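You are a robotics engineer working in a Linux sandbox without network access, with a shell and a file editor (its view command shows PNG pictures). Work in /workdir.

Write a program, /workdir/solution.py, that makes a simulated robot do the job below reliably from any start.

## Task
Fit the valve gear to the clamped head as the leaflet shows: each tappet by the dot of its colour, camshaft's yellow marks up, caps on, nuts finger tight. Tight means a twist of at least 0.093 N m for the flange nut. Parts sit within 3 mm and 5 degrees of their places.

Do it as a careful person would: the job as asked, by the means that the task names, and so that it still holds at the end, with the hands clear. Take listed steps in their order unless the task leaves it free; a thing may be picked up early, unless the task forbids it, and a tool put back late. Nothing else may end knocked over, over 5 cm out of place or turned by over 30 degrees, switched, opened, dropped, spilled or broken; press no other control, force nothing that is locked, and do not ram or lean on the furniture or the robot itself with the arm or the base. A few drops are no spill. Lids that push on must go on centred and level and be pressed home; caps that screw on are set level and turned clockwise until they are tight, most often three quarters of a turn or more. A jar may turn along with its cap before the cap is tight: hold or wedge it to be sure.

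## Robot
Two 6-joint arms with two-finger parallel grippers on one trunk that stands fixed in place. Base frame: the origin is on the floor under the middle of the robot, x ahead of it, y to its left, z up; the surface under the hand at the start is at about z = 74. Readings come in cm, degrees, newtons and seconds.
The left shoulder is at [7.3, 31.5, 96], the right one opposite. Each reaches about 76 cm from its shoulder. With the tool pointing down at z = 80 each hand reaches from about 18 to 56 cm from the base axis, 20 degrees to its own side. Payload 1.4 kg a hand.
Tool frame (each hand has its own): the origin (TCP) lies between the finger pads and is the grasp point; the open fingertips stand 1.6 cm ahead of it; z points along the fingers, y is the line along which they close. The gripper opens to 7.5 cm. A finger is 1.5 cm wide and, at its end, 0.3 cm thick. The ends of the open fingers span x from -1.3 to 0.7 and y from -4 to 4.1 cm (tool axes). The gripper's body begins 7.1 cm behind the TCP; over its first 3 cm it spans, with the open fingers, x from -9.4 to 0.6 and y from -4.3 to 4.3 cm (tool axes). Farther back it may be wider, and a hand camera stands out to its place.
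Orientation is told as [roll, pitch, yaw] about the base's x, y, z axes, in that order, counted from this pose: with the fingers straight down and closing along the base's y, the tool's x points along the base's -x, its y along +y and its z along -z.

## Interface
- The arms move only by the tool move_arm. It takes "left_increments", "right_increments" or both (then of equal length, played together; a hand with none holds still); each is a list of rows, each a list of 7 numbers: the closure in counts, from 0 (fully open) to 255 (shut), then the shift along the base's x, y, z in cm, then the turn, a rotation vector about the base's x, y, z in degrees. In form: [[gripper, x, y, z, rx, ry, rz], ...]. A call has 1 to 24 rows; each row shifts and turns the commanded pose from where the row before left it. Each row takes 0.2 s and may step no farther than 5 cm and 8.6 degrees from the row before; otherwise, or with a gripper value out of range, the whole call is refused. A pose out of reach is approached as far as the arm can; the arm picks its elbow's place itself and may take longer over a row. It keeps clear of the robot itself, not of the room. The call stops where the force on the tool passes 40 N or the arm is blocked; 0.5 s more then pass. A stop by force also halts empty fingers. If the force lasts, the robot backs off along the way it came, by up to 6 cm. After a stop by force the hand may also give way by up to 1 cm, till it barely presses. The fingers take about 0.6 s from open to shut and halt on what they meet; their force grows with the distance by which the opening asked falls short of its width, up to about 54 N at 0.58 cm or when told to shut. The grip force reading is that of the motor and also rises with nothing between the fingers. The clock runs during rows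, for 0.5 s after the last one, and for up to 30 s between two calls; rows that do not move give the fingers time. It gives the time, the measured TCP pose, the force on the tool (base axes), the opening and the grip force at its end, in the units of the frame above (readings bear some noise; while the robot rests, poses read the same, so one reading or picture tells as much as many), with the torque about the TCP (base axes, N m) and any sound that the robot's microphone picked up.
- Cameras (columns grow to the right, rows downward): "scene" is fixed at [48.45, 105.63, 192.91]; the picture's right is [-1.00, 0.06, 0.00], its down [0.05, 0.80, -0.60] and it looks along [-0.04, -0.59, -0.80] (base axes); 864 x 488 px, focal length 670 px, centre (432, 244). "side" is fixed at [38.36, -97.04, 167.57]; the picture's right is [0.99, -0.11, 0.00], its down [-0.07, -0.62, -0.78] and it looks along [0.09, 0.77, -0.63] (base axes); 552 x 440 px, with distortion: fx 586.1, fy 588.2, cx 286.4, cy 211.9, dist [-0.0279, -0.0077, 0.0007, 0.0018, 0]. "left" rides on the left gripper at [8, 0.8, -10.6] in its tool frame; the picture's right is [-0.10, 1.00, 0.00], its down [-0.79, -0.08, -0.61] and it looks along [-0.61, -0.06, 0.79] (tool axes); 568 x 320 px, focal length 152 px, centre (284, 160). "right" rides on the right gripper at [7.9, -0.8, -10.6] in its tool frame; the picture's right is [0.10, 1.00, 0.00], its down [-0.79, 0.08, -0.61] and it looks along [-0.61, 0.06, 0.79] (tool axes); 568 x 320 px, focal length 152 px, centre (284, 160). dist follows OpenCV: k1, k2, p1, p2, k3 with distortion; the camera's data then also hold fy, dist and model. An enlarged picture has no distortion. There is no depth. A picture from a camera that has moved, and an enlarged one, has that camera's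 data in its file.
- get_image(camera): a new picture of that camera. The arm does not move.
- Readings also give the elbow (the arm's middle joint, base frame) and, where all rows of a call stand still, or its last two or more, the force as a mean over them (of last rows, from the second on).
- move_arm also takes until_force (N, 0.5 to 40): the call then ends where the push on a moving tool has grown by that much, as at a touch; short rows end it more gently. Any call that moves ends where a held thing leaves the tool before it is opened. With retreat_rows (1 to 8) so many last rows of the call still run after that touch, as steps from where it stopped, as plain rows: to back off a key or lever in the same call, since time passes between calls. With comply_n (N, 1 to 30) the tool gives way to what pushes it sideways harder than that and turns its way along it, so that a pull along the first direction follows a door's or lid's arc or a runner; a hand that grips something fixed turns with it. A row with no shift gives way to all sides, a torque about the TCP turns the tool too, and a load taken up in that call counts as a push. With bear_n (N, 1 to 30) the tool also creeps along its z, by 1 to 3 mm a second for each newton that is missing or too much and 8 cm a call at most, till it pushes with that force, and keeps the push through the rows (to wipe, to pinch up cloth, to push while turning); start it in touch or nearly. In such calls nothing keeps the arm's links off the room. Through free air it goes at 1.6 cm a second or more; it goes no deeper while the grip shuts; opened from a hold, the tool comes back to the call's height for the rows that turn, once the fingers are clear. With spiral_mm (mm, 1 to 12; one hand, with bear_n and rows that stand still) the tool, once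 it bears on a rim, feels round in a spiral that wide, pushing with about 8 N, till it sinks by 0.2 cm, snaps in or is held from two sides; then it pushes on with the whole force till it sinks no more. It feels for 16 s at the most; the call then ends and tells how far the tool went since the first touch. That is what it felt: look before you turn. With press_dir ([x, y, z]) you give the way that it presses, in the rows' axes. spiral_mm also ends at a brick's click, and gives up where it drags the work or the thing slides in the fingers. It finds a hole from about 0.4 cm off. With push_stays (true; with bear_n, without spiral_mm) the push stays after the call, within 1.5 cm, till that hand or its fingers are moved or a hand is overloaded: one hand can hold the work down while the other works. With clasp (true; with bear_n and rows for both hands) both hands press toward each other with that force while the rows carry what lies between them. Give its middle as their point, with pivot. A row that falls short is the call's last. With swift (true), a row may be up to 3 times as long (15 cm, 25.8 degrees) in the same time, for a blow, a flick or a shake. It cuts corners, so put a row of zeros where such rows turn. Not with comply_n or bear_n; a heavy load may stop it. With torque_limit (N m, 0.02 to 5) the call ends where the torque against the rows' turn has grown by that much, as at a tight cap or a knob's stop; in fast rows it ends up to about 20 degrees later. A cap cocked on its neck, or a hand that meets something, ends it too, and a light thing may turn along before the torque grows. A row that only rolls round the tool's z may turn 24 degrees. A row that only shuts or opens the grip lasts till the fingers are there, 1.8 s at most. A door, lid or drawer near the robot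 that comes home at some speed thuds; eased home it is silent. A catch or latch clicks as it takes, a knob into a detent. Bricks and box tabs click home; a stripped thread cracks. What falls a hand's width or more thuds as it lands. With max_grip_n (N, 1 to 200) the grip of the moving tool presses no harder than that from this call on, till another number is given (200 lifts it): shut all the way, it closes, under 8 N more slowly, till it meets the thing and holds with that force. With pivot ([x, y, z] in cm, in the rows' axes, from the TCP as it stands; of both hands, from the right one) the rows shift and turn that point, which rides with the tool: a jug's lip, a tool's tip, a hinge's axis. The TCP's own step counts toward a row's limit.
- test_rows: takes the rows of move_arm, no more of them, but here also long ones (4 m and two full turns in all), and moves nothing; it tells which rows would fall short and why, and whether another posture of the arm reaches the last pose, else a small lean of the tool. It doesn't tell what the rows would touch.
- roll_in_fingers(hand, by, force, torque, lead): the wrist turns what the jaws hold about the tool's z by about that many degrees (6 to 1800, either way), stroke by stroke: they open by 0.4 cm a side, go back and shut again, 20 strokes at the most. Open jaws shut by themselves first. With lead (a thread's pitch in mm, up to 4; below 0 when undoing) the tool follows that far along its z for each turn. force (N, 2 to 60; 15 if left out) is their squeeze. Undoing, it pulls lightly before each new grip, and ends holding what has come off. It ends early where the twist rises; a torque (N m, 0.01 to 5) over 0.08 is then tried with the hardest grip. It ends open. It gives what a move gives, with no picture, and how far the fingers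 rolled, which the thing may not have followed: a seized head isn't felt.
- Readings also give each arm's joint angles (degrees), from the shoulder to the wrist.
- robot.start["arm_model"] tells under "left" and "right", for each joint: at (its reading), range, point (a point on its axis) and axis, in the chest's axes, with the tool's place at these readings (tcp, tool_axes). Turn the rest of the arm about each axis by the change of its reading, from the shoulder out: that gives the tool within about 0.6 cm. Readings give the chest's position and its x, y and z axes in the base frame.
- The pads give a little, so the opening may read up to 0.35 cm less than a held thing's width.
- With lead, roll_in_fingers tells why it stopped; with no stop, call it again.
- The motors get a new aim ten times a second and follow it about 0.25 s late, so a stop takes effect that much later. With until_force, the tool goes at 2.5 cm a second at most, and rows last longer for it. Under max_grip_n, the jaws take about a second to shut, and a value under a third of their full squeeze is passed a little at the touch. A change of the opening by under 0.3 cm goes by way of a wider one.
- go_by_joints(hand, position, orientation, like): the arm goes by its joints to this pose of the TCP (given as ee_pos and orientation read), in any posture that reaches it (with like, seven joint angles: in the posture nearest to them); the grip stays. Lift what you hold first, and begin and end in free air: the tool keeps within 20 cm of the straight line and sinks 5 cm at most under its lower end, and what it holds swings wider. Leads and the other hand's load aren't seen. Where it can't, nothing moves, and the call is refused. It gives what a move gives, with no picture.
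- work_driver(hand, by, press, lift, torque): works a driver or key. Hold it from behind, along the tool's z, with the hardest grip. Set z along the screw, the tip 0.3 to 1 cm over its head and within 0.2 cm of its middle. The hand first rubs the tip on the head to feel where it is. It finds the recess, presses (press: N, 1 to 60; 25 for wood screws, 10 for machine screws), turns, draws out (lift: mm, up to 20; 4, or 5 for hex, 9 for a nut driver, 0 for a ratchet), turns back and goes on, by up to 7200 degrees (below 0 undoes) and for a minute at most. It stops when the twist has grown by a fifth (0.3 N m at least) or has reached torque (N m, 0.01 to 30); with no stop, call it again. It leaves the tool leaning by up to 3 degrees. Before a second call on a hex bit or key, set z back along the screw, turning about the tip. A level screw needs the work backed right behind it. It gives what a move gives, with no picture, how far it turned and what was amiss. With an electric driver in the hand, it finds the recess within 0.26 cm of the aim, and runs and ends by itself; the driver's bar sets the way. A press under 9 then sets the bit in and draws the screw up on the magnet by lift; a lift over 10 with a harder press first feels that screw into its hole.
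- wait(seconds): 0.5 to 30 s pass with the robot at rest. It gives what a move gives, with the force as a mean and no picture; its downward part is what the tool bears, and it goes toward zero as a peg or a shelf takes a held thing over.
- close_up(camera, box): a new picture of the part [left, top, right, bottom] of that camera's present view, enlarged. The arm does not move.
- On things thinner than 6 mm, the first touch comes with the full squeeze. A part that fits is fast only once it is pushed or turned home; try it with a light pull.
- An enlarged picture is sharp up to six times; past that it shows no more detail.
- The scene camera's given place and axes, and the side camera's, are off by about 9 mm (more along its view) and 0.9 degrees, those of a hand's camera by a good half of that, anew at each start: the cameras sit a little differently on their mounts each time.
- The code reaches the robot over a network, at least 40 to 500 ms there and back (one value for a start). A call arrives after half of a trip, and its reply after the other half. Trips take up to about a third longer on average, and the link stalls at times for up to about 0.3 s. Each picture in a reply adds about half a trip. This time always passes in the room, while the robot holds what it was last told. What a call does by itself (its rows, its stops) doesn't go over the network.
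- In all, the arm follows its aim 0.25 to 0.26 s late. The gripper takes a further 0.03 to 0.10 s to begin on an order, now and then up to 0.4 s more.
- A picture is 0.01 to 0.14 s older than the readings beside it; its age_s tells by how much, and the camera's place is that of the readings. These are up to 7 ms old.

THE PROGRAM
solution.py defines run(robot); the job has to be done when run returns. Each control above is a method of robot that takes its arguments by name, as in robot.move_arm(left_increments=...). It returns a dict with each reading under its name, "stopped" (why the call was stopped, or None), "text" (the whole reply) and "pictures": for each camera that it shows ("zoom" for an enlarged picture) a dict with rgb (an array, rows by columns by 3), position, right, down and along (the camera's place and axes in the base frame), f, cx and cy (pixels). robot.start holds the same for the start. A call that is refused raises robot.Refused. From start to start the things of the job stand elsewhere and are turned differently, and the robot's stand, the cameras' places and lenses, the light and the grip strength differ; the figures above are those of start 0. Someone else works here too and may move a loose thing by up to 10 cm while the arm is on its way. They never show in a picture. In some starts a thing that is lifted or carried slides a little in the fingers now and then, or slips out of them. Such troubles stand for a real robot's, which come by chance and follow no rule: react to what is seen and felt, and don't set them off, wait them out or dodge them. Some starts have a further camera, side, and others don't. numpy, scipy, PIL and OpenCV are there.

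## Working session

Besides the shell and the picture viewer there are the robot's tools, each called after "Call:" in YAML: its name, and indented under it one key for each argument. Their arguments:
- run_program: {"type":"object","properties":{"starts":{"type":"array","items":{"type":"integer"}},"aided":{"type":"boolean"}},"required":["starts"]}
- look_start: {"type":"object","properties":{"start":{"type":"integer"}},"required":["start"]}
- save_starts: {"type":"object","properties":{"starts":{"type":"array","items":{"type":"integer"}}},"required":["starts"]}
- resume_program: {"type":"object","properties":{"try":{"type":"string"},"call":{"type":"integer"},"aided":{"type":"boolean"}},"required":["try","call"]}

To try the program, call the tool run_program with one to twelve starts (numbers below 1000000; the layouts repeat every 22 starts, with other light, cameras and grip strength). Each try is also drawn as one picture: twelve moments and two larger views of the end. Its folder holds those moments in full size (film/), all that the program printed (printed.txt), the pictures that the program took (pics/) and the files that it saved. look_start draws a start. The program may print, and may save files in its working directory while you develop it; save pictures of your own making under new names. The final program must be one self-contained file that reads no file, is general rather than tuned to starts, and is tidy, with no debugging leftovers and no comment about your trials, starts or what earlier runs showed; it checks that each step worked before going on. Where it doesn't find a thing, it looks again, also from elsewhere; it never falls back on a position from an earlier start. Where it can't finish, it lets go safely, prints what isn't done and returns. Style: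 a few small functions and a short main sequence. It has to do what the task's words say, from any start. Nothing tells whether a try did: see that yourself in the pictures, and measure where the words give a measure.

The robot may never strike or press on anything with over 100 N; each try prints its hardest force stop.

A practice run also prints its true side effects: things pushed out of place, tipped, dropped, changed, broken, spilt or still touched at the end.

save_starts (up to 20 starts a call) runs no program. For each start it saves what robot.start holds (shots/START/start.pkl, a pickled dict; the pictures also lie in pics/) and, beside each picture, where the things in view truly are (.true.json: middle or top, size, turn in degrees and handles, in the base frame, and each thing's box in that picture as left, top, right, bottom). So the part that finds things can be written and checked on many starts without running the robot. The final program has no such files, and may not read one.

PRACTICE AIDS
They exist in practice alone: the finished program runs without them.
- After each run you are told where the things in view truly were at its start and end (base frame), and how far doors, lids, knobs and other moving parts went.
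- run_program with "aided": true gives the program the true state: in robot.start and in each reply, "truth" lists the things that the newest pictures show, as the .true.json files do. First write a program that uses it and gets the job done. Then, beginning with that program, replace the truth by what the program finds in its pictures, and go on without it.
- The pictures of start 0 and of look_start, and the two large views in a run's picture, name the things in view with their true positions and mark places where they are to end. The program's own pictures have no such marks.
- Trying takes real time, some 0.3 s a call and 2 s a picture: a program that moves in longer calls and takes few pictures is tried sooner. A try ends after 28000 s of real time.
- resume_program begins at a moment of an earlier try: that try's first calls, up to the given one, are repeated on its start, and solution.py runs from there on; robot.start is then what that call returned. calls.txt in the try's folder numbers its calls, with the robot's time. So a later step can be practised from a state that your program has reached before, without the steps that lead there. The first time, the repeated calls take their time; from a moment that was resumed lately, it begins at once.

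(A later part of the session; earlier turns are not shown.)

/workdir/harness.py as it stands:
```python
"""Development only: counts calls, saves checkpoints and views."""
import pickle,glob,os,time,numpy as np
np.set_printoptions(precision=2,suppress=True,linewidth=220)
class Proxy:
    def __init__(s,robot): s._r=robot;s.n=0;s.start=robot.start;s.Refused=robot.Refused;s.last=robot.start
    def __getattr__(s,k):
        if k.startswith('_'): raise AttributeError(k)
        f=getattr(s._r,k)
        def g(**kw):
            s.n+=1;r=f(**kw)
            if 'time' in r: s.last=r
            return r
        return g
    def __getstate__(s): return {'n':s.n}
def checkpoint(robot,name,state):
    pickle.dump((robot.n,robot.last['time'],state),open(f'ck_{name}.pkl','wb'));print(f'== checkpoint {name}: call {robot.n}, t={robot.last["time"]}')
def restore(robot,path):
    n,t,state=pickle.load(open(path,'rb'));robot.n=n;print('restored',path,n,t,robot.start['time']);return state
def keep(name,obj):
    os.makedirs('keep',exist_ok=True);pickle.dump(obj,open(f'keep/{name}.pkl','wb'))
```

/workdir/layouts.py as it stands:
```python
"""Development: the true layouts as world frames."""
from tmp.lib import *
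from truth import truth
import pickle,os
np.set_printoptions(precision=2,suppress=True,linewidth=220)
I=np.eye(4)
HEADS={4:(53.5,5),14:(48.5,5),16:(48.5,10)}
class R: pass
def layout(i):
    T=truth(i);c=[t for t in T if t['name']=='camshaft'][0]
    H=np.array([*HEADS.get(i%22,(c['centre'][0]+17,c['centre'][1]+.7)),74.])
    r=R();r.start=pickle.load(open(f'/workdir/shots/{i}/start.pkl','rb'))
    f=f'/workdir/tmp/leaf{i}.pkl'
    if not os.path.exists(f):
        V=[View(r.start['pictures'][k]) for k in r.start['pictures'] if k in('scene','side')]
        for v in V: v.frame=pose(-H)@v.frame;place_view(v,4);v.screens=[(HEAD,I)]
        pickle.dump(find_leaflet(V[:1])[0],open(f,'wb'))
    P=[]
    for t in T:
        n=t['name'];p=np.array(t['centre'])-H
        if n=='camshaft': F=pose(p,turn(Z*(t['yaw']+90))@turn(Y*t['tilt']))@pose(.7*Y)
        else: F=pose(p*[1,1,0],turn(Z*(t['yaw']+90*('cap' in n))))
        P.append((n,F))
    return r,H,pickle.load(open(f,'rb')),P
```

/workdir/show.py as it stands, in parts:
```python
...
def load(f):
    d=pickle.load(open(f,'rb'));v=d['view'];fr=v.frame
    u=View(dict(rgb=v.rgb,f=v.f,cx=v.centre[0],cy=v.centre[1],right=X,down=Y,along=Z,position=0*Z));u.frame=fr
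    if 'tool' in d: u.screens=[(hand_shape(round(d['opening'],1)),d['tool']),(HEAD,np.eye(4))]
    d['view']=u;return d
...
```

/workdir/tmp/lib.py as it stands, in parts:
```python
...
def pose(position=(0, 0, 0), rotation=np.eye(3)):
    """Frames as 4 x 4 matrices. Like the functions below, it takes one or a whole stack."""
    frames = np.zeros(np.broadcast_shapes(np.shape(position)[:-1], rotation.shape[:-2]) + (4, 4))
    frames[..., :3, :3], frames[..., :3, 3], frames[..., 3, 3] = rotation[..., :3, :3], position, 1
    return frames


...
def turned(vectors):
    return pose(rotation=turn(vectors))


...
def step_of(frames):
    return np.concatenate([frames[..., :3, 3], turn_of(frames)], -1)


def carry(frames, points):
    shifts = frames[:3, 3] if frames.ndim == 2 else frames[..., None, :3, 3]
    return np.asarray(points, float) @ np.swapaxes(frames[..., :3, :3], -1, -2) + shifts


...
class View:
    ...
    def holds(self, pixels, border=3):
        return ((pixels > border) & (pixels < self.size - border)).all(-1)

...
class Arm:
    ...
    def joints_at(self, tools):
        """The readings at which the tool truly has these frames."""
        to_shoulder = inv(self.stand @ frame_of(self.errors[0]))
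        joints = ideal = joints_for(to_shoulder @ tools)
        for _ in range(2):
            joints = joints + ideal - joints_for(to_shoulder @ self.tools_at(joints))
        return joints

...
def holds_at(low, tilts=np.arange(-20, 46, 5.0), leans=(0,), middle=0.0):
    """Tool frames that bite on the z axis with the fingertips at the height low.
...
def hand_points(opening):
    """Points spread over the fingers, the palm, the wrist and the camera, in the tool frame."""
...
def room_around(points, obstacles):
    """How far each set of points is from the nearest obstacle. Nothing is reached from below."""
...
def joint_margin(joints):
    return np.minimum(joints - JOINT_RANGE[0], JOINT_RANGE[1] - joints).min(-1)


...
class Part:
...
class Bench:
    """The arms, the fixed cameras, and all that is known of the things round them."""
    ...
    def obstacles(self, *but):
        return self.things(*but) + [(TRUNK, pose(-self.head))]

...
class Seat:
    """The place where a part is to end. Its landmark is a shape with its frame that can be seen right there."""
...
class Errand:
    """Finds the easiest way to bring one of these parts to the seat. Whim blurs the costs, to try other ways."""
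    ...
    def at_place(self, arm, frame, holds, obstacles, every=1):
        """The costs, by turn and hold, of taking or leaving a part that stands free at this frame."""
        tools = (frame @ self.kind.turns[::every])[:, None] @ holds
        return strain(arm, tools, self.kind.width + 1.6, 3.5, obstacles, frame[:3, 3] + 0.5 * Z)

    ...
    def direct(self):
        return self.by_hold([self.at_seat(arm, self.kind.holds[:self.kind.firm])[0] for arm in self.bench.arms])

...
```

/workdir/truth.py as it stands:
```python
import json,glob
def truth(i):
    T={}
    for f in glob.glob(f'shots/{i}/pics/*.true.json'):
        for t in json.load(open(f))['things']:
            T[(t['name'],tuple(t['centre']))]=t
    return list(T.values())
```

```bash
cd /workdir && python3 -c "import dev;dev.load()" && cat > tmp/dbg.py <<'E'
import sys;sys.path.insert(0,'/workdir')
from layouts import *
KN={'black tappet':BLACK,'silver tappet':SILVER,'camshaft':SHAFT,'camshaft cap':CAPS,'flange nut':NUTS}
i=int(sys.argv[1])
r,H,L,P=layout(i);b=Bench(r);b.head=H;b.leaflet=L
for a in b.arms: a.stand=pose(-H)@a.stand;a.joints=a.joints_at(pose(-H)@PARKED[a.side])
b.parts=[Part(KN[n],F) for n,F in P if n=='camshaft']
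p=b.parts[0];print(H,step_of(p.frame))
s=Seat(SHAFT,(0,0,BEARING));e=Errand(b,s,[p],0)
h=SHAFT.holds[:SHAFT.firm]
print(e.direct[:,:SHAFT.firm])
for a in b.arms:
    print(a.side,'pick',e.at_place(a,p.frame,h,b.obstacles()))
    for F,op in((p.frame,4.8),(s.frame,3.8)):
        T=F@h
        print(' margin',joint_margin(a.joints_at(T)));print(' room',room_around(carry(T,hand_points(op)),b.obstacles(p)),room_around(carry(T,hand_points(op)),[(CAMSHAFT,F)]))
print(step_of(pose(3*Y)@turned(-22*Y)@turned(-90*Z)@holds_at(-.8,[0])));print(step_of(h))
E
python3 tmp/dbg.py 1
```

```text
[43.5  0.  74. ] [-17.    0.    3.9   0.    0.    0. ]
[[inf inf inf inf inf inf inf inf inf inf inf inf inf inf inf inf inf inf inf inf]
 [inf inf inf inf inf inf inf inf inf inf inf inf inf inf inf inf inf inf inf inf]]
left pick [[inf inf inf inf inf inf inf inf inf inf inf inf inf inf inf inf inf inf inf inf]]
 margin [  7.69  18.71  29.21  39.51  42.2   -1.06   9.88  20.16  30.2   37.2  -11.5  -12.97 -14.91 -17.22 -19.87  -8.25  -9.24 -10.69 -12.49 -14.62]
 room [1.17 1.65 1.65 1.64 1.57 1.17 1.36 1.36 0.89 0.92 0.58 1.03 1.65 1.64 1.57 0.69 1.09 1.36 0.89 0.92] [ 0.02  0.02  0.03  0.06  0.09 -0.23 -0.23 -0.19 -0.16 -0.14  0.06  0.03  0.02  0.02  0.02 -0.17 -0.19 -0.23 -0.23 -0.23]
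 margin [-27.78 -23.98 -20.33 -18.23  -1.08 -32.57 -29.17 -25.88 -22.59 -19.05   1.13 -10.   -26.61 -30.69 -34.97 -14.08 -28.34 -31.8  -35.4  -39.16]
 room [-0.3  -0.32 -0.2  -0.08  0.51 -0.62 -0.26 -0.17  0.1   0.51  1.27  1.34  1.21  0.85  0.3   1.11  1.11  1.11  0.7   0.5 ] [-0.45 -0.45 -0.42 -0.36 -0.3  -0.58 -0.45 -0.5  -0.55 -0.47 -0.36 -0.42 -0.43 -0.45 -0.45 -0.55 -0.55 -0.45 -0.53 -0.63]
right pick [[inf inf inf inf inf inf inf inf inf inf inf inf inf inf inf inf inf inf inf inf]]
 margin [-20.16 -20.22 -21.   -22.31 -24.09 -16.85 -16.33 -16.57 -17.36 -18.63  -8.02   9.13  23.03  36.12  42.58 -23.61  -1.46  13.47  26.87  36.74]
 room [1.17 1.65 1.65 1.64 1.57 1.17 1.36 1.36 0.89 0.92 0.58 1.03 1.65 1.64 1.57 0.69 1.09 1.36 0.89 0.92] [ 0.02  0.02  0.03  0.06  0.09 -0.23 -0.23 -0.19 -0.16 -0.14  0.06  0.03  0.02  0.02  0.02 -0.17 -0.19 -0.23 -0.23 -0.23]
 margin [ -5.62 -20.57 -25.26 -29.97 -34.77 -21.75 -26.19 -30.42 -34.63 -38.87 -26.96 -22.53 -18.23 -18.23 -18.23 -31.66 -27.64 -23.6  -19.38 -18.23]
 room [-0.3  -0.32 -0.2  -0.08  0.51 -0.62 -0.26 -0.17  0.1   0.51  1.27  1.34  1.21  0.85  0.3   1.11  1.11  1.11  0.7   0.5 ] [-0.45 -0.45 -0.42 -0.36 -0.3  -0.58 -0.45 -0.5  -0.55 -0.47 -0.36 -0.42 -0.43 -0.45 -0.45 -0.55 -0.55 -0.45 -0.53 -0.63]
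[[ -0.3    3.1    0.74 115.23 115.23  22.4 ]]
[[   0.35    2.84    0.87 -111.58 -106.02    6.82]
 [   0.32    3.01    0.8  -114.16 -112.24   17.06]
 [   0.32    3.19    0.78 -116.15 -118.14   27.88]
 [   0.34    3.36    0.84 -117.49 -123.66   39.31]
 [   0.34    3.51    0.84  115.37  125.76  -50.16]
 [   0.47    2.84    0.81 -108.21 -100.84   14.25]
 [   0.43    3.01    0.74 -109.82 -107.28   24.35]
 [   0.42    3.19    0.73 -110.82 -113.44   34.94]
 [   0.45    3.36    0.78 -111.15 -119.27   46.04]
 [   0.45    3.51    0.78 -110.73 -124.72   57.64]
 [   0.35    3.16    0.87  111.58 -106.02   -6.82]
 [   0.32    2.99    0.8   114.16 -112.24  -17.06]
 [   0.32    2.81    0.78  116.15 -118.14  -27.88]
 [   0.34    2.64    0.84  117.49 -123.66  -39.31]
 [   0.34    2.49    0.84 -115.37  125.76   50.16]
 [   0.47    3.16    0.81  108.21 -100.84  -14.25]
 [   0.43    2.99    0.74  109.82 -107.28  -24.35]
 [   0.42    2.81    0.73  110.82 -113.44  -34.94]
 [   0.45    2.64    0.78  111.15 -119.27  -46.04]
 [   0.45    2.49    0.78  110.73 -124.72  -57.64]]
```

```bash
cd /workdir && for r in 016 017 018 019 020; do echo "=== $r"; cat runs/${r}_start1/solution.py; done
```

```text
=== 016
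import sys; sys.path.insert(0,'/workdir')
from exp import *
def run(robot):
    robot=Proxy(robot);w=W(robot,1)
    checkpoint(robot,'setup',w)
    Y48=np.arange(0,360,7.5);SEAT=DECK-1.7
    taps=[p for p in w.parts if 'tappet' in p[0]]
    for colour,ys in (('black',(-11.9,-6.7,6.7,11.9)),('silver',(-16,-2.6,2.6,16))):
      for y in ys:
        part=next(p for p in taps if colour in p[0] and p[1][2,3]<1);goal=pose([0,y,DECK-1.1])
        pl=w.plan(part,goal,1.35,3.1,Y48,Y48,2.5,('left',))
        if len(pl)==1: continue
        c,a,A,B,*_=pl
        held=w.pick(a,part,A,3.1)
        a.move(pose(3*Z)@a.tool,pace=2)
        def upright(B,held,z):
            F=B@held;ax=F[:3,2];R=turn(np.degrees(np.cross(ax,Z)))@F[:3,:3];return pose([0,y,z],R)@inv(held)
        w.travel(a,upright(B,held,DECK+(3.4 if abs(y) in(2.6,16) else 1.8)),part,held)
        for i,z in enumerate((1,.25)):
            b=a.tool;print('  deck',a.sight_deck(w.screens(part)+[(TAPPET,a.tool@held)]) is not None,step_of(inv(b)@a.tool))
            if i==0: held=w.in_hand(a,part,held,[.1,.03,.1,1,2,1],'over')
            n=robot.n;a.glide(upright(B,held,DECK+z),(.3,.07)[i]);print('  settled',robot.n-n,step_of(a.tool@held)[:5]-[0,y,0,0,0])
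        for z in (-.15,-.6,-1.1):
            a.move(upright(B,held,DECK+z),pace=.3,until_force=12);print('  down',z,step_of(a.tool@held)[:5]-[0,y,0,0,0],a.force,a.stopped)
        a.set_opening(3.7);a.move(pose(3*Z)@a.tool,pace=2)
        part[1]=pose([0,y,SEAT]);n,F=part;v=a.look(w.around(n,F),w.screens(part))
        G,m=fit_shape([(v,TAPPET)],F,[.03,.03,.5,1,1,0],steps=combinations([0],[0],spread(1,.05),[0],[0],[0]),cell=.05);print('  seated',step_of(G),m);w.save('seated',v,name=n,frame=G,tool=a.tool,opening=a.opening)
    w.park(a)
    checkpoint(robot,'tappets',w)
=== 017
import sys; sys.path.insert(0,'/workdir')
from exp import *
def run(robot):
    robot=Proxy(robot);w=restore(robot,'/workdir/runs/016_start1/ck_setup.pkl');w.attach(robot)
    Y48=np.arange(0,360,7.5);SEAT=DECK-1.7
    taps=[p for p in w.parts if 'tappet' in p[0]]
    for colour,ys in (('black',(-11.9,-6.7,6.7,11.9)),('silver',(-16,-2.6,2.6,16))):
      for y in ys:
        part=next(p for p in taps if colour in p[0] and p[1][2,3]<1);goal=pose([0,y,DECK-1.1])
        pl=w.plan(part,goal,1.35,3.1,Y48,Y48,3.5,('left',))
        if len(pl)==1: continue
        c,a,A,B,*_=pl
        held=w.pick(a,part,A,3.1)
        a.move(pose(3*Z)@a.tool,pace=2)
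        def upright(B,held,z):
            F=B@held;ax=F[:3,2];R=turn(np.degrees(np.cross(ax,Z)))@F[:3,:3];return pose([0,y,z],R)@inv(held)
        w.travel(a,upright(B,held,DECK+(3.4 if abs(y) in(2.6,16) else 1.8)),part,held)
        for i,z in enumerate((1,.25)):
            b=a.tool;print('  deck',a.sight_deck(w.screens(part)+[(TAPPET,a.tool@held)]) is not None,step_of(inv(b)@a.tool))
            if i==0: held=w.in_hand(a,part,held,[.1,.03,.1,1,2,1],'over')
            n=robot.n;a.glide(upright(B,held,DECK+z),(.3,.07)[i]);print('  settled',robot.n-n,step_of(a.tool@held)[:5]-[0,y,0,0,0])
        for z in (-.15,-.6,-1.1):
            a.move(upright(B,held,DECK+z),pace=.3,until_force=12);print('  down',z,step_of(a.tool@held)[:5]-[0,y,0,0,0],a.force,a.stopped)
        a.set_opening(3.7);a.move(pose(3*Z)@a.tool,pace=2)
        part[1]=pose([0,y,SEAT]);n,F=part;v=a.look(w.around(n,F),w.screens(part))
        G,m=fit_shape([(v,TAPPET)],F,[.03,.03,.5,1,1,0],steps=combinations([0],[0],spread(1,.05),[0],[0],[0]),cell=.05);print('  seated',step_of(G),m);w.save('seated',v,name=n,frame=G,tool=a.tool,opening=a.opening)
    w.park(a)
    checkpoint(robot,'tappets',w)
=== 018
import sys; sys.path.insert(0,'/workdir')
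from exp import *
def run(robot):
    robot=Proxy(robot);w=restore(robot,'/workdir/runs/017_start1/ck_tappets.pkl');w.attach(robot)
    Y48=np.arange(0,360,7.5);SEAT=DECK-1.7;a=w.arms['left']
    taps=[p for p in w.parts if 'tappet' in p[0]]
    def at(y): return next(p for p in taps if abs(p[1][1,3]-y)<.1)
    def seated(part):
        n,F=part;v=a.look(w.around(n,F,1.5),w.screens(part))
        G,m=fit_shape([(v,TAPPET)],F,[.1,.1,.5,4,4,0],steps=combinations([0],[0],spread(.8,.08)+.6,spread(12,3),spread(12,3),[0]),cell=.08);print('  seated',step_of(G),m);w.save('seated',v,name=n,frame=G,tool=a.tool,opening=a.opening)
        return G
    def bear(n,rows=8,**kw):
        b=a.tool;t=robot.last['time'];a.play(a.still_rows(rows),bear_n=n,press_dir=[0,0,-1],**kw);print('  bear',n,kw,(a.tool-b)[:3,3],a.force,round(robot.last['time']-t,1),a.stopped,robot.last['text'][:250].split('time:')[0])
    lost=at(-2.6);lost[1]=pose([36.8,32.6,74]-w.Ht)
    for y in (-6.7,2.6):
        part=at(y);goal=pose([0,y,DECK+1.0]);a.set_opening(0)
        A=(goal@turned(np.outer(Y48,Z)))[:,None]@holds_at(0);c=strain(a,A,0,4,w.obstacles(part),goal[:3,3]);A=A.reshape(-1,4,4)[c.argmin()]
        a.set_opening(4.5);w.travel(a,raised(A,4));a.sight_deck(w.screens());G=seated(part)
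        a.set_opening(0);top=carry(G,2.6*Z);a.glide(pose(top-goal[:3,3]+.4*Z)@A,.15);print('  over',a.tool[:3,3]-A[:3,3])
        bear(6);print(a.tool[:3,3]-A[:3,3]);bear(12);print(a.tool[:3,3]-A[:3,3])
        a.move(raised(A,4),pace=2);a.set_opening(4.5);seated(part)
    y=-2.6;part=lost;goal=pose([0,y,DECK-1.3])
    c,a,A,B,*_=w.plan(part,goal,1.45,3.1,Y48,Y48,3.5,('left',))
    held=w.pick(a,part,A,3.1)
    def upright(B,held,z):
        F=B@held;ax=F[:3,2];R=turn(np.degrees(np.cross(ax,Z)))@F[:3,:3];return pose([0,y,z],R)@inv(held)
    w.travel(a,upright(B,held,DECK+3.4),part,held)
    for i,z in enumerate((1,.25)):
        b=a.tool;print('  deck',a.sight_deck(w.screens(part)+[(TAPPET,a.tool@held)]) is not None,step_of(inv(b)@a.tool))
        if i==0: held=w.in_hand(a,part,held,[.1,.03,.1,1,2,1],'over')
        n=robot.n;a.glide(upright(B,held,DECK+z),(.3,.12)[i]);print('  settled',robot.n-n,step_of(a.tool@held)[:5]-[0,y,0,0,0])
    for k in range(4):
        bear(5,3);print(step_of(a.tool@held)[:5]-[0,y,0,0,0])
    a.set_opening(3.7);a.move(pose(3*Z)@a.tool,pace=2)
    part[1]=pose([0,y,SEAT]);seated(part)
    w.park(a)
    checkpoint(robot,'tappets',w)
=== 019
import sys; sys.path.insert(0,'/workdir')
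from exp import *
def run(robot):
    robot=Proxy(robot);w=restore(robot,'/workdir/runs/016_start1/ck_setup.pkl');w.attach(robot)
    a=w.arms['left'];b=w.arms['right'];part=next(p for p in w.parts if p[0]=='camshaft')
    w.travel(b,pose([-10,-30,22],turn(Z*60)@turn(-Y*20))@DOWN);print(b.sight_deck(w.screens()) is not None)
    def watch(tag):
        v=b.look(w.around('camshaft',part[1],3),[(HEAD,I),(hand_shape(round(a.opening,1)),a.tool)])
        G,m=fit_shape([(v,CAMSHAFT)],part[1],[.5,.5,.5,3,5,3],steps=combinations([0],[0],spread(1,.25),spread(10,1),[0],[0]),cell=.2);print('  other',step_of(G),m);w.save(tag,v,name='camshaft',frame=G)
    for y,low in ((0.9,-.8),(2.6,-.8),(4.65,-.8)):
        rel=pose(y*Y)@turned(-90*Z)@holds_at(low,np.array([0.]))[0]
        a.set_opening(6);w.travel(a,raised(part[1]@rel,6));print(a.sight_deck(w.screens()) is not None)
        v=a.look(w.around('camshaft',part[1]),w.screens(part));G,m=fit_shape([(v,CAMSHAFT)],part[1],[.5,.5,.3,1,5,2],steps=combinations(spread(.6,.2),spread(.6,.2),[0],[0],[0],[0]),cell=.2);part[1]=G;print(step_of(G),m);w.save('cam',v,name='camshaft',frame=G,tool=a.tool,opening=a.opening)
        A=part[1]@rel;a.glide(A,.15);a.set_opening(0);held=inv(a.tool)@part[1];print('closed',a.opening,a.force,robot.last['left_grasp_force'],robot.last['left_wrist_torque'],step_of(inv(A)@a.tool))
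        a.move(raised(A,4),pace=.7);a.note(robot.wait(seconds=1));print('lifted',a.opening,a.force,robot.last['left_wrist_torque'],(a.tool-A)[:3,3],turn_of(a.tool@inv(A)),a.stopped)
        part[1]=a.tool@held;v=a.look(w.around('camshaft',part[1]),w.screens(part))
        G,m=fit_shape([(v,CAMSHAFT)],part[1],[.1,.2,.2,3,3,2],pivot=part[1]@pose(y*Y),steps=combinations([0],[0],[0],spread(10,1),[0],[0]),cell=.2);print(' own',step_of(G),step_of(inv(part[1])@G),m);w.save('cam',v,name='camshaft',frame=G,tool=a.tool,opening=a.opening)
        watch('side')
        a.move(raised(A,1),pace=.7);a.move(A,pace=.4);print('down',a.force,(a.tool-A)[:3,3]);a.set_opening(6);a.move(raised(A,6),pace=2);part[1]=pose([-17,0,3.95])
=== 020
import sys; sys.path.insert(0,'/workdir')
from exp import *
def run(robot):
    robot=Proxy(robot);w=restore(robot,'/workdir/runs/016_start1/ck_setup.pkl');w.attach(robot)
    a=w.arms['left'];b=w.arms['right'];part=next(p for p in w.parts if p[0]=='camshaft')
    w.travel(b,pose([-6,-32,24],turn(Z*70)@turn(-Y*25))@DOWN);print(b.sight_deck(w.screens()) is not None)
    def watch(tag):
        v=b.look(w.around('camshaft',part[1],2),[(HEAD,I),(hand_shape(round(a.opening,1)),a.tool)])
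        G,m=fit_shape([(v,CAMSHAFT)],part[1],[.5,.5,.5,3,5,3],steps=combinations([0],[0],spread(1,.25),spread(5,1),[0],[0]),cell=.2);print('  other',step_of(G),m);w.save(tag,v,name='camshaft',frame=G)
    def own(y,held):
        part[1]=a.tool@held;v=a.look(w.around('camshaft',part[1]),w.screens(part));part[1]=a.tool@held
        G,m=fit_shape([(v,CAMSHAFT)],part[1],[.1,.2,.2,3,3,2],pivot=part[1]@pose(y*Y),steps=combinations([0],[0],[0],spread(10,1),[0],[0]),cell=.2);print(' own',step_of(G),step_of(inv(part[1])@G),round(m,2));w.save('cam',v,name='camshaft',frame=G,tool=a.tool,opening=a.opening)
        part[1]=G;return inv(a.tool)@G
    for k,(y,low,th,lean) in enumerate(((3.0,-.8,0,22),(5.2,-.5,-8,0))):
        rel=pose(y*Y)@turned(-lean*Y)@turned(-90*Z)@holds_at(low,np.array([th]))[0]
        a.set_opening(5.5);w.travel(a,raised(part[1]@rel,6));print(a.sight_deck(w.screens()) is not None)
        v=a.look(w.around('camshaft',part[1]),w.screens(part));G,m=fit_shape([(v,CAMSHAFT)],part[1],[.5,.5,.3,1,5,2],steps=combinations(spread(.6,.2),spread(.6,.2),[0],[0],[0],[0]),cell=.2);part[1]=G;print(step_of(G),m)
        A=pose(part[1][:3,3])@rel;a.glide(A,.15);a.set_opening(0);held=inv(a.tool)@part[1];print('closed',a.opening,a.force,step_of(inv(A)@a.tool))
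        held=own(y,held)
        a.move(raised(A,4),pace=.7);a.note(robot.wait(seconds=1));print('lifted',a.opening,a.force,robot.last['left_wrist_torque'],(a.tool-A)[:3,3],turn_of(a.tool@inv(A)),a.stopped)
        held=own(y,held);a.note(robot.wait(seconds=20));held=own(y,held)
        if k==0:
            a.move(raised(A,.3),pace=.5);t=a.tool;a.play(a.still_rows(8),bear_n=8,press_dir=[0,0,-1]);print('down',a.force,(a.tool-t)[:3,3],(a.tool-A)[:3,3]);a.set_opening(5.5);a.move(raised(A,6),pace=2);part[1]=pose([-17,0,3.95])
    seat=pose(BEARING*Z)
    w.travel(a,raised(seat,4.5)@inv(held),part,held)
    for h in (3,2.4,1.8,1.2,.6,.2):
        t=a.tool;ok=a.sight_deck([(HEAD,I),(CAMSHAFT,a.tool@held)]) is not None;print('deck',ok,step_of(inv(t)@a.tool))
        held=own(y,held);watch('side')
        n=robot.n;a.glide(raised(seat,h)@inv(held),.12) if h>2.5 else a.move(raised(seat,h)@inv(held),pace=.3)
        print('at',h,robot.n-n,step_of(a.tool@held),a.force)
    for k in range(2):
        t=a.tool;a.play(a.still_rows(8),bear_n=8,press_dir=[0,0,-1]);print('down',a.force,step_of(a.tool@held))
    a.set_opening(4);a.move(raised(a.tool,6),pace=2);part[1]=seat;watch('end')
    w.park(a);w.park(b);checkpoint(robot,'cam',w)
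```

```bash
cd /workdir && for r in 022 024 025 026; do echo "=== $r"; cat runs/${r}_start1/solution.py; done; cut -c1-170 runs/026_start1/printed.txt | tail -70
```

```text
=== 022
import sys; sys.path.insert(0,'/workdir')
from exp import *
def run(robot):
    robot=Proxy(robot);w=restore(robot,'/workdir/runs/021_start1/ck_caps.pkl');w.attach(robot)
    a=w.arms['right'];CT=BEARING+2
    nuts=[p for p in w.parts if 'nut' in p[0]];nuts.sort(key=lambda p:-p[1][0,3])
    part=nuts[0];x,y=-2.6,-19.5;goal=pose([x,y,CT+.3]);Y6=np.arange(0,360,60.)+30
    c,a,A,B,*_=w.plan(part,goal,.4,1.3,Y6,np.array([0.]),4,('right',),holds=pose([.1,0,0])@holds_at(.4,np.array([0.])))
    held=w.pick(a,part,A,1.3)
    def at(z):
        F=B@held;R=turn(np.degrees(np.cross(F[:3,2],Z)))@F[:3,:3];return pose([x,y,z],R)@inv(held)
    show=lambda:print('    nut',step_of(pose([-x,-y,0])@a.tool@held),'open',a.opening,a.force,robot.last['right_wrist_torque'])
    w.travel(a,at(STUD_TOP+1.6),part,held)
    for i,z in enumerate((.9,.15)):
        b=a.tool;print('  deck',a.sight_deck(w.screens(part)+[(NUT,a.tool@held)]) is not None,step_of(inv(b)@a.tool))
        if i==0: held=w.in_hand(a,part,held,[.1,.03,.1,1,2,1],'over')
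        n=robot.n;a.glide(at(STUD_TOP+z),(.3,.07)[i]);print('  settled',robot.n-n);show()
    checkpoint(robot,'over',(w,held))
    w.bear(a,4,8);show();held=w.in_hand(a,part,held,[.1,.03,.1,1,2,1],'on')
    for k in range(5):
        t=robot.last['time'];r=robot.roll_in_fingers(hand='right',by=360,lead=1.25,torque=.12);a.note(r);print(round(r['time']-t,1),r['stopped'],said(r));show()
        part[1]=pose([x,y,(a.tool@held)[2,3]],a.tool@held);v=a.look(w.around('nut',part[1],1.2),w.screens(part))
        G,m=fit_shape([(v,NUT)],part[1],[.05,.05,.5,2,2,20],steps=combinations([0],[0],spread(.8,.05),[0],[0],spread(30,6)),cell=.06);print('  seen',step_of(G),m);w.save('roll',v,name='nut',frame=G,tool=a.tool,opening=a.opening)
=== 024
import sys; sys.path.insert(0,'/workdir')
from exp import *
def run(robot):
    robot=Proxy(robot);w=restore(robot,'/workdir/runs/016_start1/ck_setup.pkl');w.attach(robot)
    a=w.arms['right'];log=[];rng=np.random.default_rng(0);S=SHOULDERS['right']
    w.travel(a,pose([0,-19.5,24])@DOWN)
    r=robot.go_by_joints(hand='right',position=[40,-22,95],orientation=[0,0,0]);a.note(r);print(r['right_ee_pos'],r['right_orientation'],said(r))
    aim=[pose(np.array([40,-22,95.])-S)@DOWN]
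    def play(rows,tag,**how):
        for x in rows: aim[0]=pose(aim[0][:3,3]+x[1:4],turn(x[4:])@aim[0][:3,:3])
        a.play(np.array(rows),**how);L=robot.last
        log.append(dict(tag=tag,aim=joints_for(aim[0]),q=a.joints,F=np.array(L['right_force']),T=np.array(L['right_wrist_torque']),mF=L.get('right_mean force'),stop=a.stopped,J=L['right_joint angles']))
    def go(T,tag): play(a.rows_along(a.joints_at(np.array([T])),3,3),tag)
    for k in range(14):
        T=pose([rng.uniform(-12,8),rng.uniform(-45,-5),rng.uniform(18,24)],turn(Z*rng.uniform(-50,80))@turn(-Y*rng.uniform(0,35)))@DOWN
        if joint_margin(a.joints_at(T))<3: continue
        go(T,'far')
        for i in range(4):
            d=np.r_[rng.normal(0,.4,3),rng.normal(0,.7,3)]
            play([np.r_[a.closure,d/2]]*2+list(a.still_rows(3)),'small')
    a.set_opening(3.5);G=pose([0,-19.5,BEARING-1.2])@turned(0*Z)@holds_at(0,np.array([0.]))[0]
    G=pose([2.6,-19.5,12])@holds_at(0,np.array([0.]))[0]
    go(raised(G,6),'far');go(raised(G,2),'far');go(G,'far');go(G,'far');a.set_opening(0);print(a.opening)
    prev=np.zeros(6)
    for k in range(24):
        d=np.r_[rng.uniform(-1.2,1.2,3),rng.uniform(-3,3,3)];e=d-prev;prev=d
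        play([np.r_[a.closure,e/3]]*3+list(a.still_rows(3)),'grip')
    pickle.dump(log,open('log.pkl','wb'))
=== 025
import sys; sys.path.insert(0,'/workdir')
from exp import *
def run(robot):
    robot=Proxy(robot);w=restore(robot,'/workdir/runs/021_start1/ck_caps.pkl');w.attach(robot)
    a=w.arms['right'];CT=BEARING+2
    nuts=[p for p in w.parts if 'nut' in p[0]];nuts.sort(key=lambda p:-p[1][0,3])
    part=nuts[0];x,y=-2.6,-19.5;goal=pose([x,y,CT+.3]);Y6=np.arange(0,360,60.);hold=holds_at(.4,np.array([0.]))
    c,a,A,B,*_=w.plan(part,goal,.4,1.3,Y6,np.array([70.]),4,('right',),holds=hold)
    held=w.pick(a,part,A,1.3)
    def at(z):
        F=B@held;R=turn(np.degrees(np.cross(F[:3,2],Z)))@F[:3,:3];return pose([x,y,z],R)@inv(held)
    S=pose([x,y,0])
    show=lambda t='':print('   ',t,step_of(inv(S)@a.tool@inv(hold[0]))[:3],np.degrees(np.cross(-Z,a.tool[:3,2]))[:2],'D',a.aim-a.joints,'open',a.opening,a.force,robot.last['right_wrist_torque'],a.stopped or '',said(robot.last))
    w.travel(a,at(STUD_TOP+1.6),part,held)
    for i,z in enumerate((.9,.15)):
        b=a.tool;print('  deck',a.sight_deck(w.screens(part)+[(NUT,a.tool@held)]) is not None,step_of(inv(b)@a.tool))
        if i==0: held=w.in_hand(a,part,held,[.1,.03,.1,1,2,1],'over')
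        n=robot.n;a.glide(at(STUD_TOP+z),(.3,.07)[i]);print('  settled',robot.n-n);show()
    checkpoint(robot,'over',(w,held))
    z=13.7;a.move(at(z),pace=.2,push=0*Z);show('on');a.move(at(z),push=-4*Z);show('push')
    def see():
        a.sight_deck(w.screens(part))
        part[1]=pose([x,y,13.5],a.tool@held);v=a.look(w.around('nut',part[1],1.2),w.screens(part))
        G,m=fit_shape([(v,NUT)],part[1],[.1,.1,.5,2,2,20],steps=combinations([0],[0],spread(.6,.05),[0],[0],spread(30,6)),cell=.06);print('  seen',step_of(inv(S)@G),round(m,2));w.save('roll',v,name='nut',frame=G,tool=a.tool,opening=a.opening);return G[2,3]
    T=lambda z,p:S@pose(z*Z)@turned(np.outer(p,Z))@hold[0]
    for k in range(8):
        a.move(*T(z,np.linspace(70,-50,7)[1:]),push=-4*Z);show('turned')
        a.move(a.tool,push=0*Z);a.set_opening(2.8);show('open')
        a.move(*T(z,np.linspace(-50,70,7)[1:]));show('back')
        z=see();a.move(T(z,[70])[0]);show('fix');a.set_opening(0);show('shut')
=== 026
import sys; sys.path.insert(0,'/workdir')
from exp import *
def run(robot):
    robot=Proxy(robot);w=restore(robot,'/workdir/runs/021_start1/ck_caps.pkl');w.attach(robot)
    a=w.arms['right'];CT=BEARING+2
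    nuts=[p for p in w.parts if 'nut' in p[0]];nuts.sort(key=lambda p:-p[1][0,3])
    part=nuts[0];x,y=-2.7,-19.5;goal=pose([x,y,CT+.3]);Y6=np.arange(0,360,60.);hold=holds_at(.55,np.array([0.]))
    c,a,A,B,*_=w.plan(part,goal,.4,1.3,Y6,np.array([80.]),4,('right',),holds=hold)
    held=w.pick(a,part,A,1.3)
    def at(z):
        F=B@held;R=turn(np.degrees(np.cross(F[:3,2],Z)))@F[:3,:3];return pose([x,y,z],R)@inv(held)
    S=pose([x,y,0])
    show=lambda t='':print('   ',t,step_of(inv(S)@a.tool@inv(hold[0]))[:3],np.degrees(np.cross(-Z,a.tool[:3,2]))[:2],'D',a.aim-a.joints,'open',a.opening,a.force,robot.last['right_wrist_torque'],a.stopped or '',said(robot.last))
    w.travel(a,at(STUD_TOP+1.6),part,held)
    for i,z in enumerate((.9,.15)):
        b=a.tool;print('  deck',a.sight_deck(w.screens(part)+[(NUT,a.tool@held)]) is not None,step_of(inv(b)@a.tool))
        if i==0: held=w.in_hand(a,part,held,[.1,.03,.1,1,2,1],'over')
        n=robot.n;a.glide(at(STUD_TOP+z),(.3,.07)[i]);print('  settled',robot.n-n);show()
    checkpoint(robot,'over',(w,held))
    z=13.7;a.move(at(z),pace=.2,push=0*Z);show('on');a.move(at(z),push=-4*Z);show('push')
    def see():
        a.sight_deck(w.screens(part))
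        part[1]=pose([x,y,13.5],a.tool@held);v=a.look(w.around('nut',part[1],1.2),w.screens(part))
        G,m=fit_shape([(v,NUT)],part[1],[.1,.1,.5,2,2,20],steps=combinations(spread(.1,.1),spread(.1,.1),spread(.6,.06),[0],[0],spread(30,6)),cell=.06);print('  seen',step_of(inv(S)@G),round(m,2));w.save('roll',v,name='nut',frame=G,tool=a.tool,opening=a.opening);return G[2,3]
    T=lambda z,p:S@pose(z*Z)@turned(np.outer(p,Z))@hold[0]
    brief=lambda t:print('   ',t,step_of(inv(S)@a.tool@inv(hold[0]))[:3],'D5 %.2f'%(a.aim-a.joints)[5],'open',a.opening,'tz',robot.last['right_wrist_torque'][2],a.stopped or '',said(robot.last))
    for k in range(13):
        if z>13.1: a.move(*T(z,np.linspace(80,-100,10)[1:]),push=-3*Z*(k<2));brief('turned')
        else:
            for p in range(65,-101,-15): a.move(T(z,[p])[0],push=0*Z);brief(p)
        a.set_opening(2.8);z-=.0625
        a.move(*T(z,np.linspace(-100,80,10)[1:]));brief('back')
        if k%3==2 or z<13.15: z=see()
        if k==9: checkpoint(robot,'late',(w,held,z))
        a.set_opening(0)
    a.set_opening(2.8);a.move(raised(a.tool,4))
restored /workdir/runs/021_start1/ck_caps.pkl 220 371.0 371.2
 plan flange nut 1.0931901045919303 right 120.0 80.0 0
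  route 11 0.07
  deck False [-0.  0. -0. -0.  0. -0.]
  measure flange nut [-0.    0.16 -0.02  0.    0.   -0.07] 0.92
  measure flange nut [ 0.03  0.14  0.01  0.    0.   -0.04] 0.89
  at grasp 6 [ 0.01 -0.13  0.04  0.02 -0.07  0.05]
  closed 1.22 [-0.6  0.7  1.7] [ 0.1  -0.13  0.02  0.12  0.12  0.06]
  in hand [-0.02  0.01 -0.02 -0.2  -0.06  0.37] 0.86 open 1.22
  route 14 0.07
  deck False [0. 0. 0. 0. 0. 0.]
  in hand [ 0.01  0.   -0.01 -0.03  0.07  0.17] 0.82 open 1.22
  settled 6
     [ 0.04  0.01 14.82] [ 0.08 -0.29] D [ 0.15  0.23  0.18 -0.19 -0.1  -0.15] open 1.22 [-0.6 -0.7  0.6] [0.0, 0.02, 0.01]  []
  deck False [ 0. -0.  0. -0.  0.  0.]
  settled 3
     [-0.01  0.01 13.93] [-0.15 -0.36] D [ 0.1   0.1   0.07 -0.09 -0.14 -0.02] open 1.22 [-0.6  0.  -0.5] [0.0, 0.05, 0.0]  []
== checkpoint over: call 247, t=412.7
    on [-0.01 -0.15 13.68] [-0.03 -0.28] D [-0.    0.44  0.03 -0.23  0.26  0.03] open 1.22 [ 0.1 -0.3  0.5] [-0.05, 0.14, -0.01]  []
    push [-0.06  0.04 13.61] [-0.02 -0.18] D [ 0.01  1.26  0.49 -0.46  1.05 -0.06] open 1.22 [-0.5 -1.5  4. ] [0.08, -0.02, 0.06]  []
    turned [ 0.02 -0.05 13.59] D5 0.36 open 1.22 tz -0.01  []
    back [ 0.02  0.09 13.58] D5 -0.19 open 2.81 tz 0.01  []
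    turned [ 0.   -0.19 13.48] D5 0.59 open 1.2 tz 0.04  []
    back [ 0.02 -0.01 13.65] D5 -0.22 open 2.81 tz -0.01  []
    turned [ 0.09 -0.01 13.61] D5 0.48 open 1.22 tz 0.02  []
    back [-0.05 -0.17 13.48] D5 -0.09 open 2.81 tz -0.03  []
  seen [ -0.05   0.03  13.61   0.19   0.29 -39.31] 0.92
    turned [ 0.05  0.09 13.43] D5 -0.18 open 1.22 tz 0.01  []
    back [-0.03  0.05 13.57] D5 -0.19 open 2.81 tz -0.02  []
    turned [ 0.06 -0.12 13.55] D5 0.10 open 1.2 tz 0.05  []
    back [-0.06 -0.03 13.46] D5 -0.23 open 2.8 tz -0.01  []
    turned [ 0.05 -0.04 13.4 ] D5 0.29 open 1.22 tz -0.01  []
    back [-0.03  0.   13.35] D5 -0.26 open 2.81 tz 0.0  []
  seen [ -0.08   0.05  13.43   0.29   0.34 -39.48] 0.94
    turned [ 0.06 -0.02 13.34] D5 0.59 open 1.22 tz 0.02  []
    back [-0.03  0.06 13.4 ] D5 -0.25 open 2.81 tz -0.02  []
    turned [ 0.03 -0.11 13.32] D5 0.34 open 1.2 tz 0.02  []
    back [-0.05  0.01 13.25] D5 -0.18 open 2.8 tz 0.01  []
    turned [ 0.08 -0.04 13.27] D5 0.24 open 1.22 tz 0.06  []
    back [-0.11 -0.01 13.35] D5 -0.23 open 2.81 tz -0.01  []
  seen [ -0.06   0.05  13.24   0.69   0.29 -39.72] 0.9
    turned [ 0.08 -0.03 13.32] D5 0.75 open 1.2 tz 0.02  []
    back [-0.03 -0.05 13.23] D5 -0.25 open 2.8 tz 0.0  []
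== checkpoint late: call 311, t=584.5
    turned [ 0.07 -0.05 13.18] D5 0.40 open 1.2 tz 0.04  []
    back [-0.03  0.05 13.03] D5 -0.13 open 2.81 tz -0.01  []
  seen [ -0.07   0.02  13.12   0.32   0.26 -39.34] 0.87
    turned [ 0.06 -0.17 13.04] D5 0.74 open 1.22 tz 0.03  []
    back [-0.07  0.   13.09] D5 -0.20 open 2.81 tz 0.0  []
  seen [ -0.06   0.01  13.05   0.37   0.41 -39.23] 0.89
    65 [-0.03 -0.15 13.06] D5 1.61 open 1.22 tz 0.12  []
    50 [ 0.01 -0.13 13.08] D5 2.18 open 1.23 tz 0.31  []
    35 [ 0.02 -0.11 13.08] D5 3.61 open 1.26 tz 0.49  []
    20 [ 0.16 -0.08 13.07] D5 3.06 open 1.36 tz 0.41  []
    5 [ 0.04 -0.13 13.08] D5 1.89 open 1.37 tz 0.21  []
    -10 [ 0.14 -0.12 13.08] D5 0.71 open 1.25 tz 0.01  []
    -25 [ 0.23 -0.17 13.11] D5 3.92 open 1.23 tz 0.49  []
    -40 [ 0.13 -0.15 13.09] D5 3.04 open 1.34 tz 0.41  []
    -55 [ 0.   -0.05 13.06] D5 2.12 open 1.37 tz 0.31  []
    -70 [ 0.15 -0.22 13.06] D5 0.93 open 1.27 tz 0.04  []
    -85 [ 0.12 -0.23 13.06] D5 3.17 open 1.22 tz 0.43  []
    -100 [ 0.09 -0.06 13.05] D5 3.18 open 1.34 tz 0.47  []
    back [-0.03 -0.05 12.99] D5 -0.28 open 2.84 tz 0.0  []
  seen [ -0.07   0.07  13.01   0.83   0.15 -19.4 ] 0.93
```

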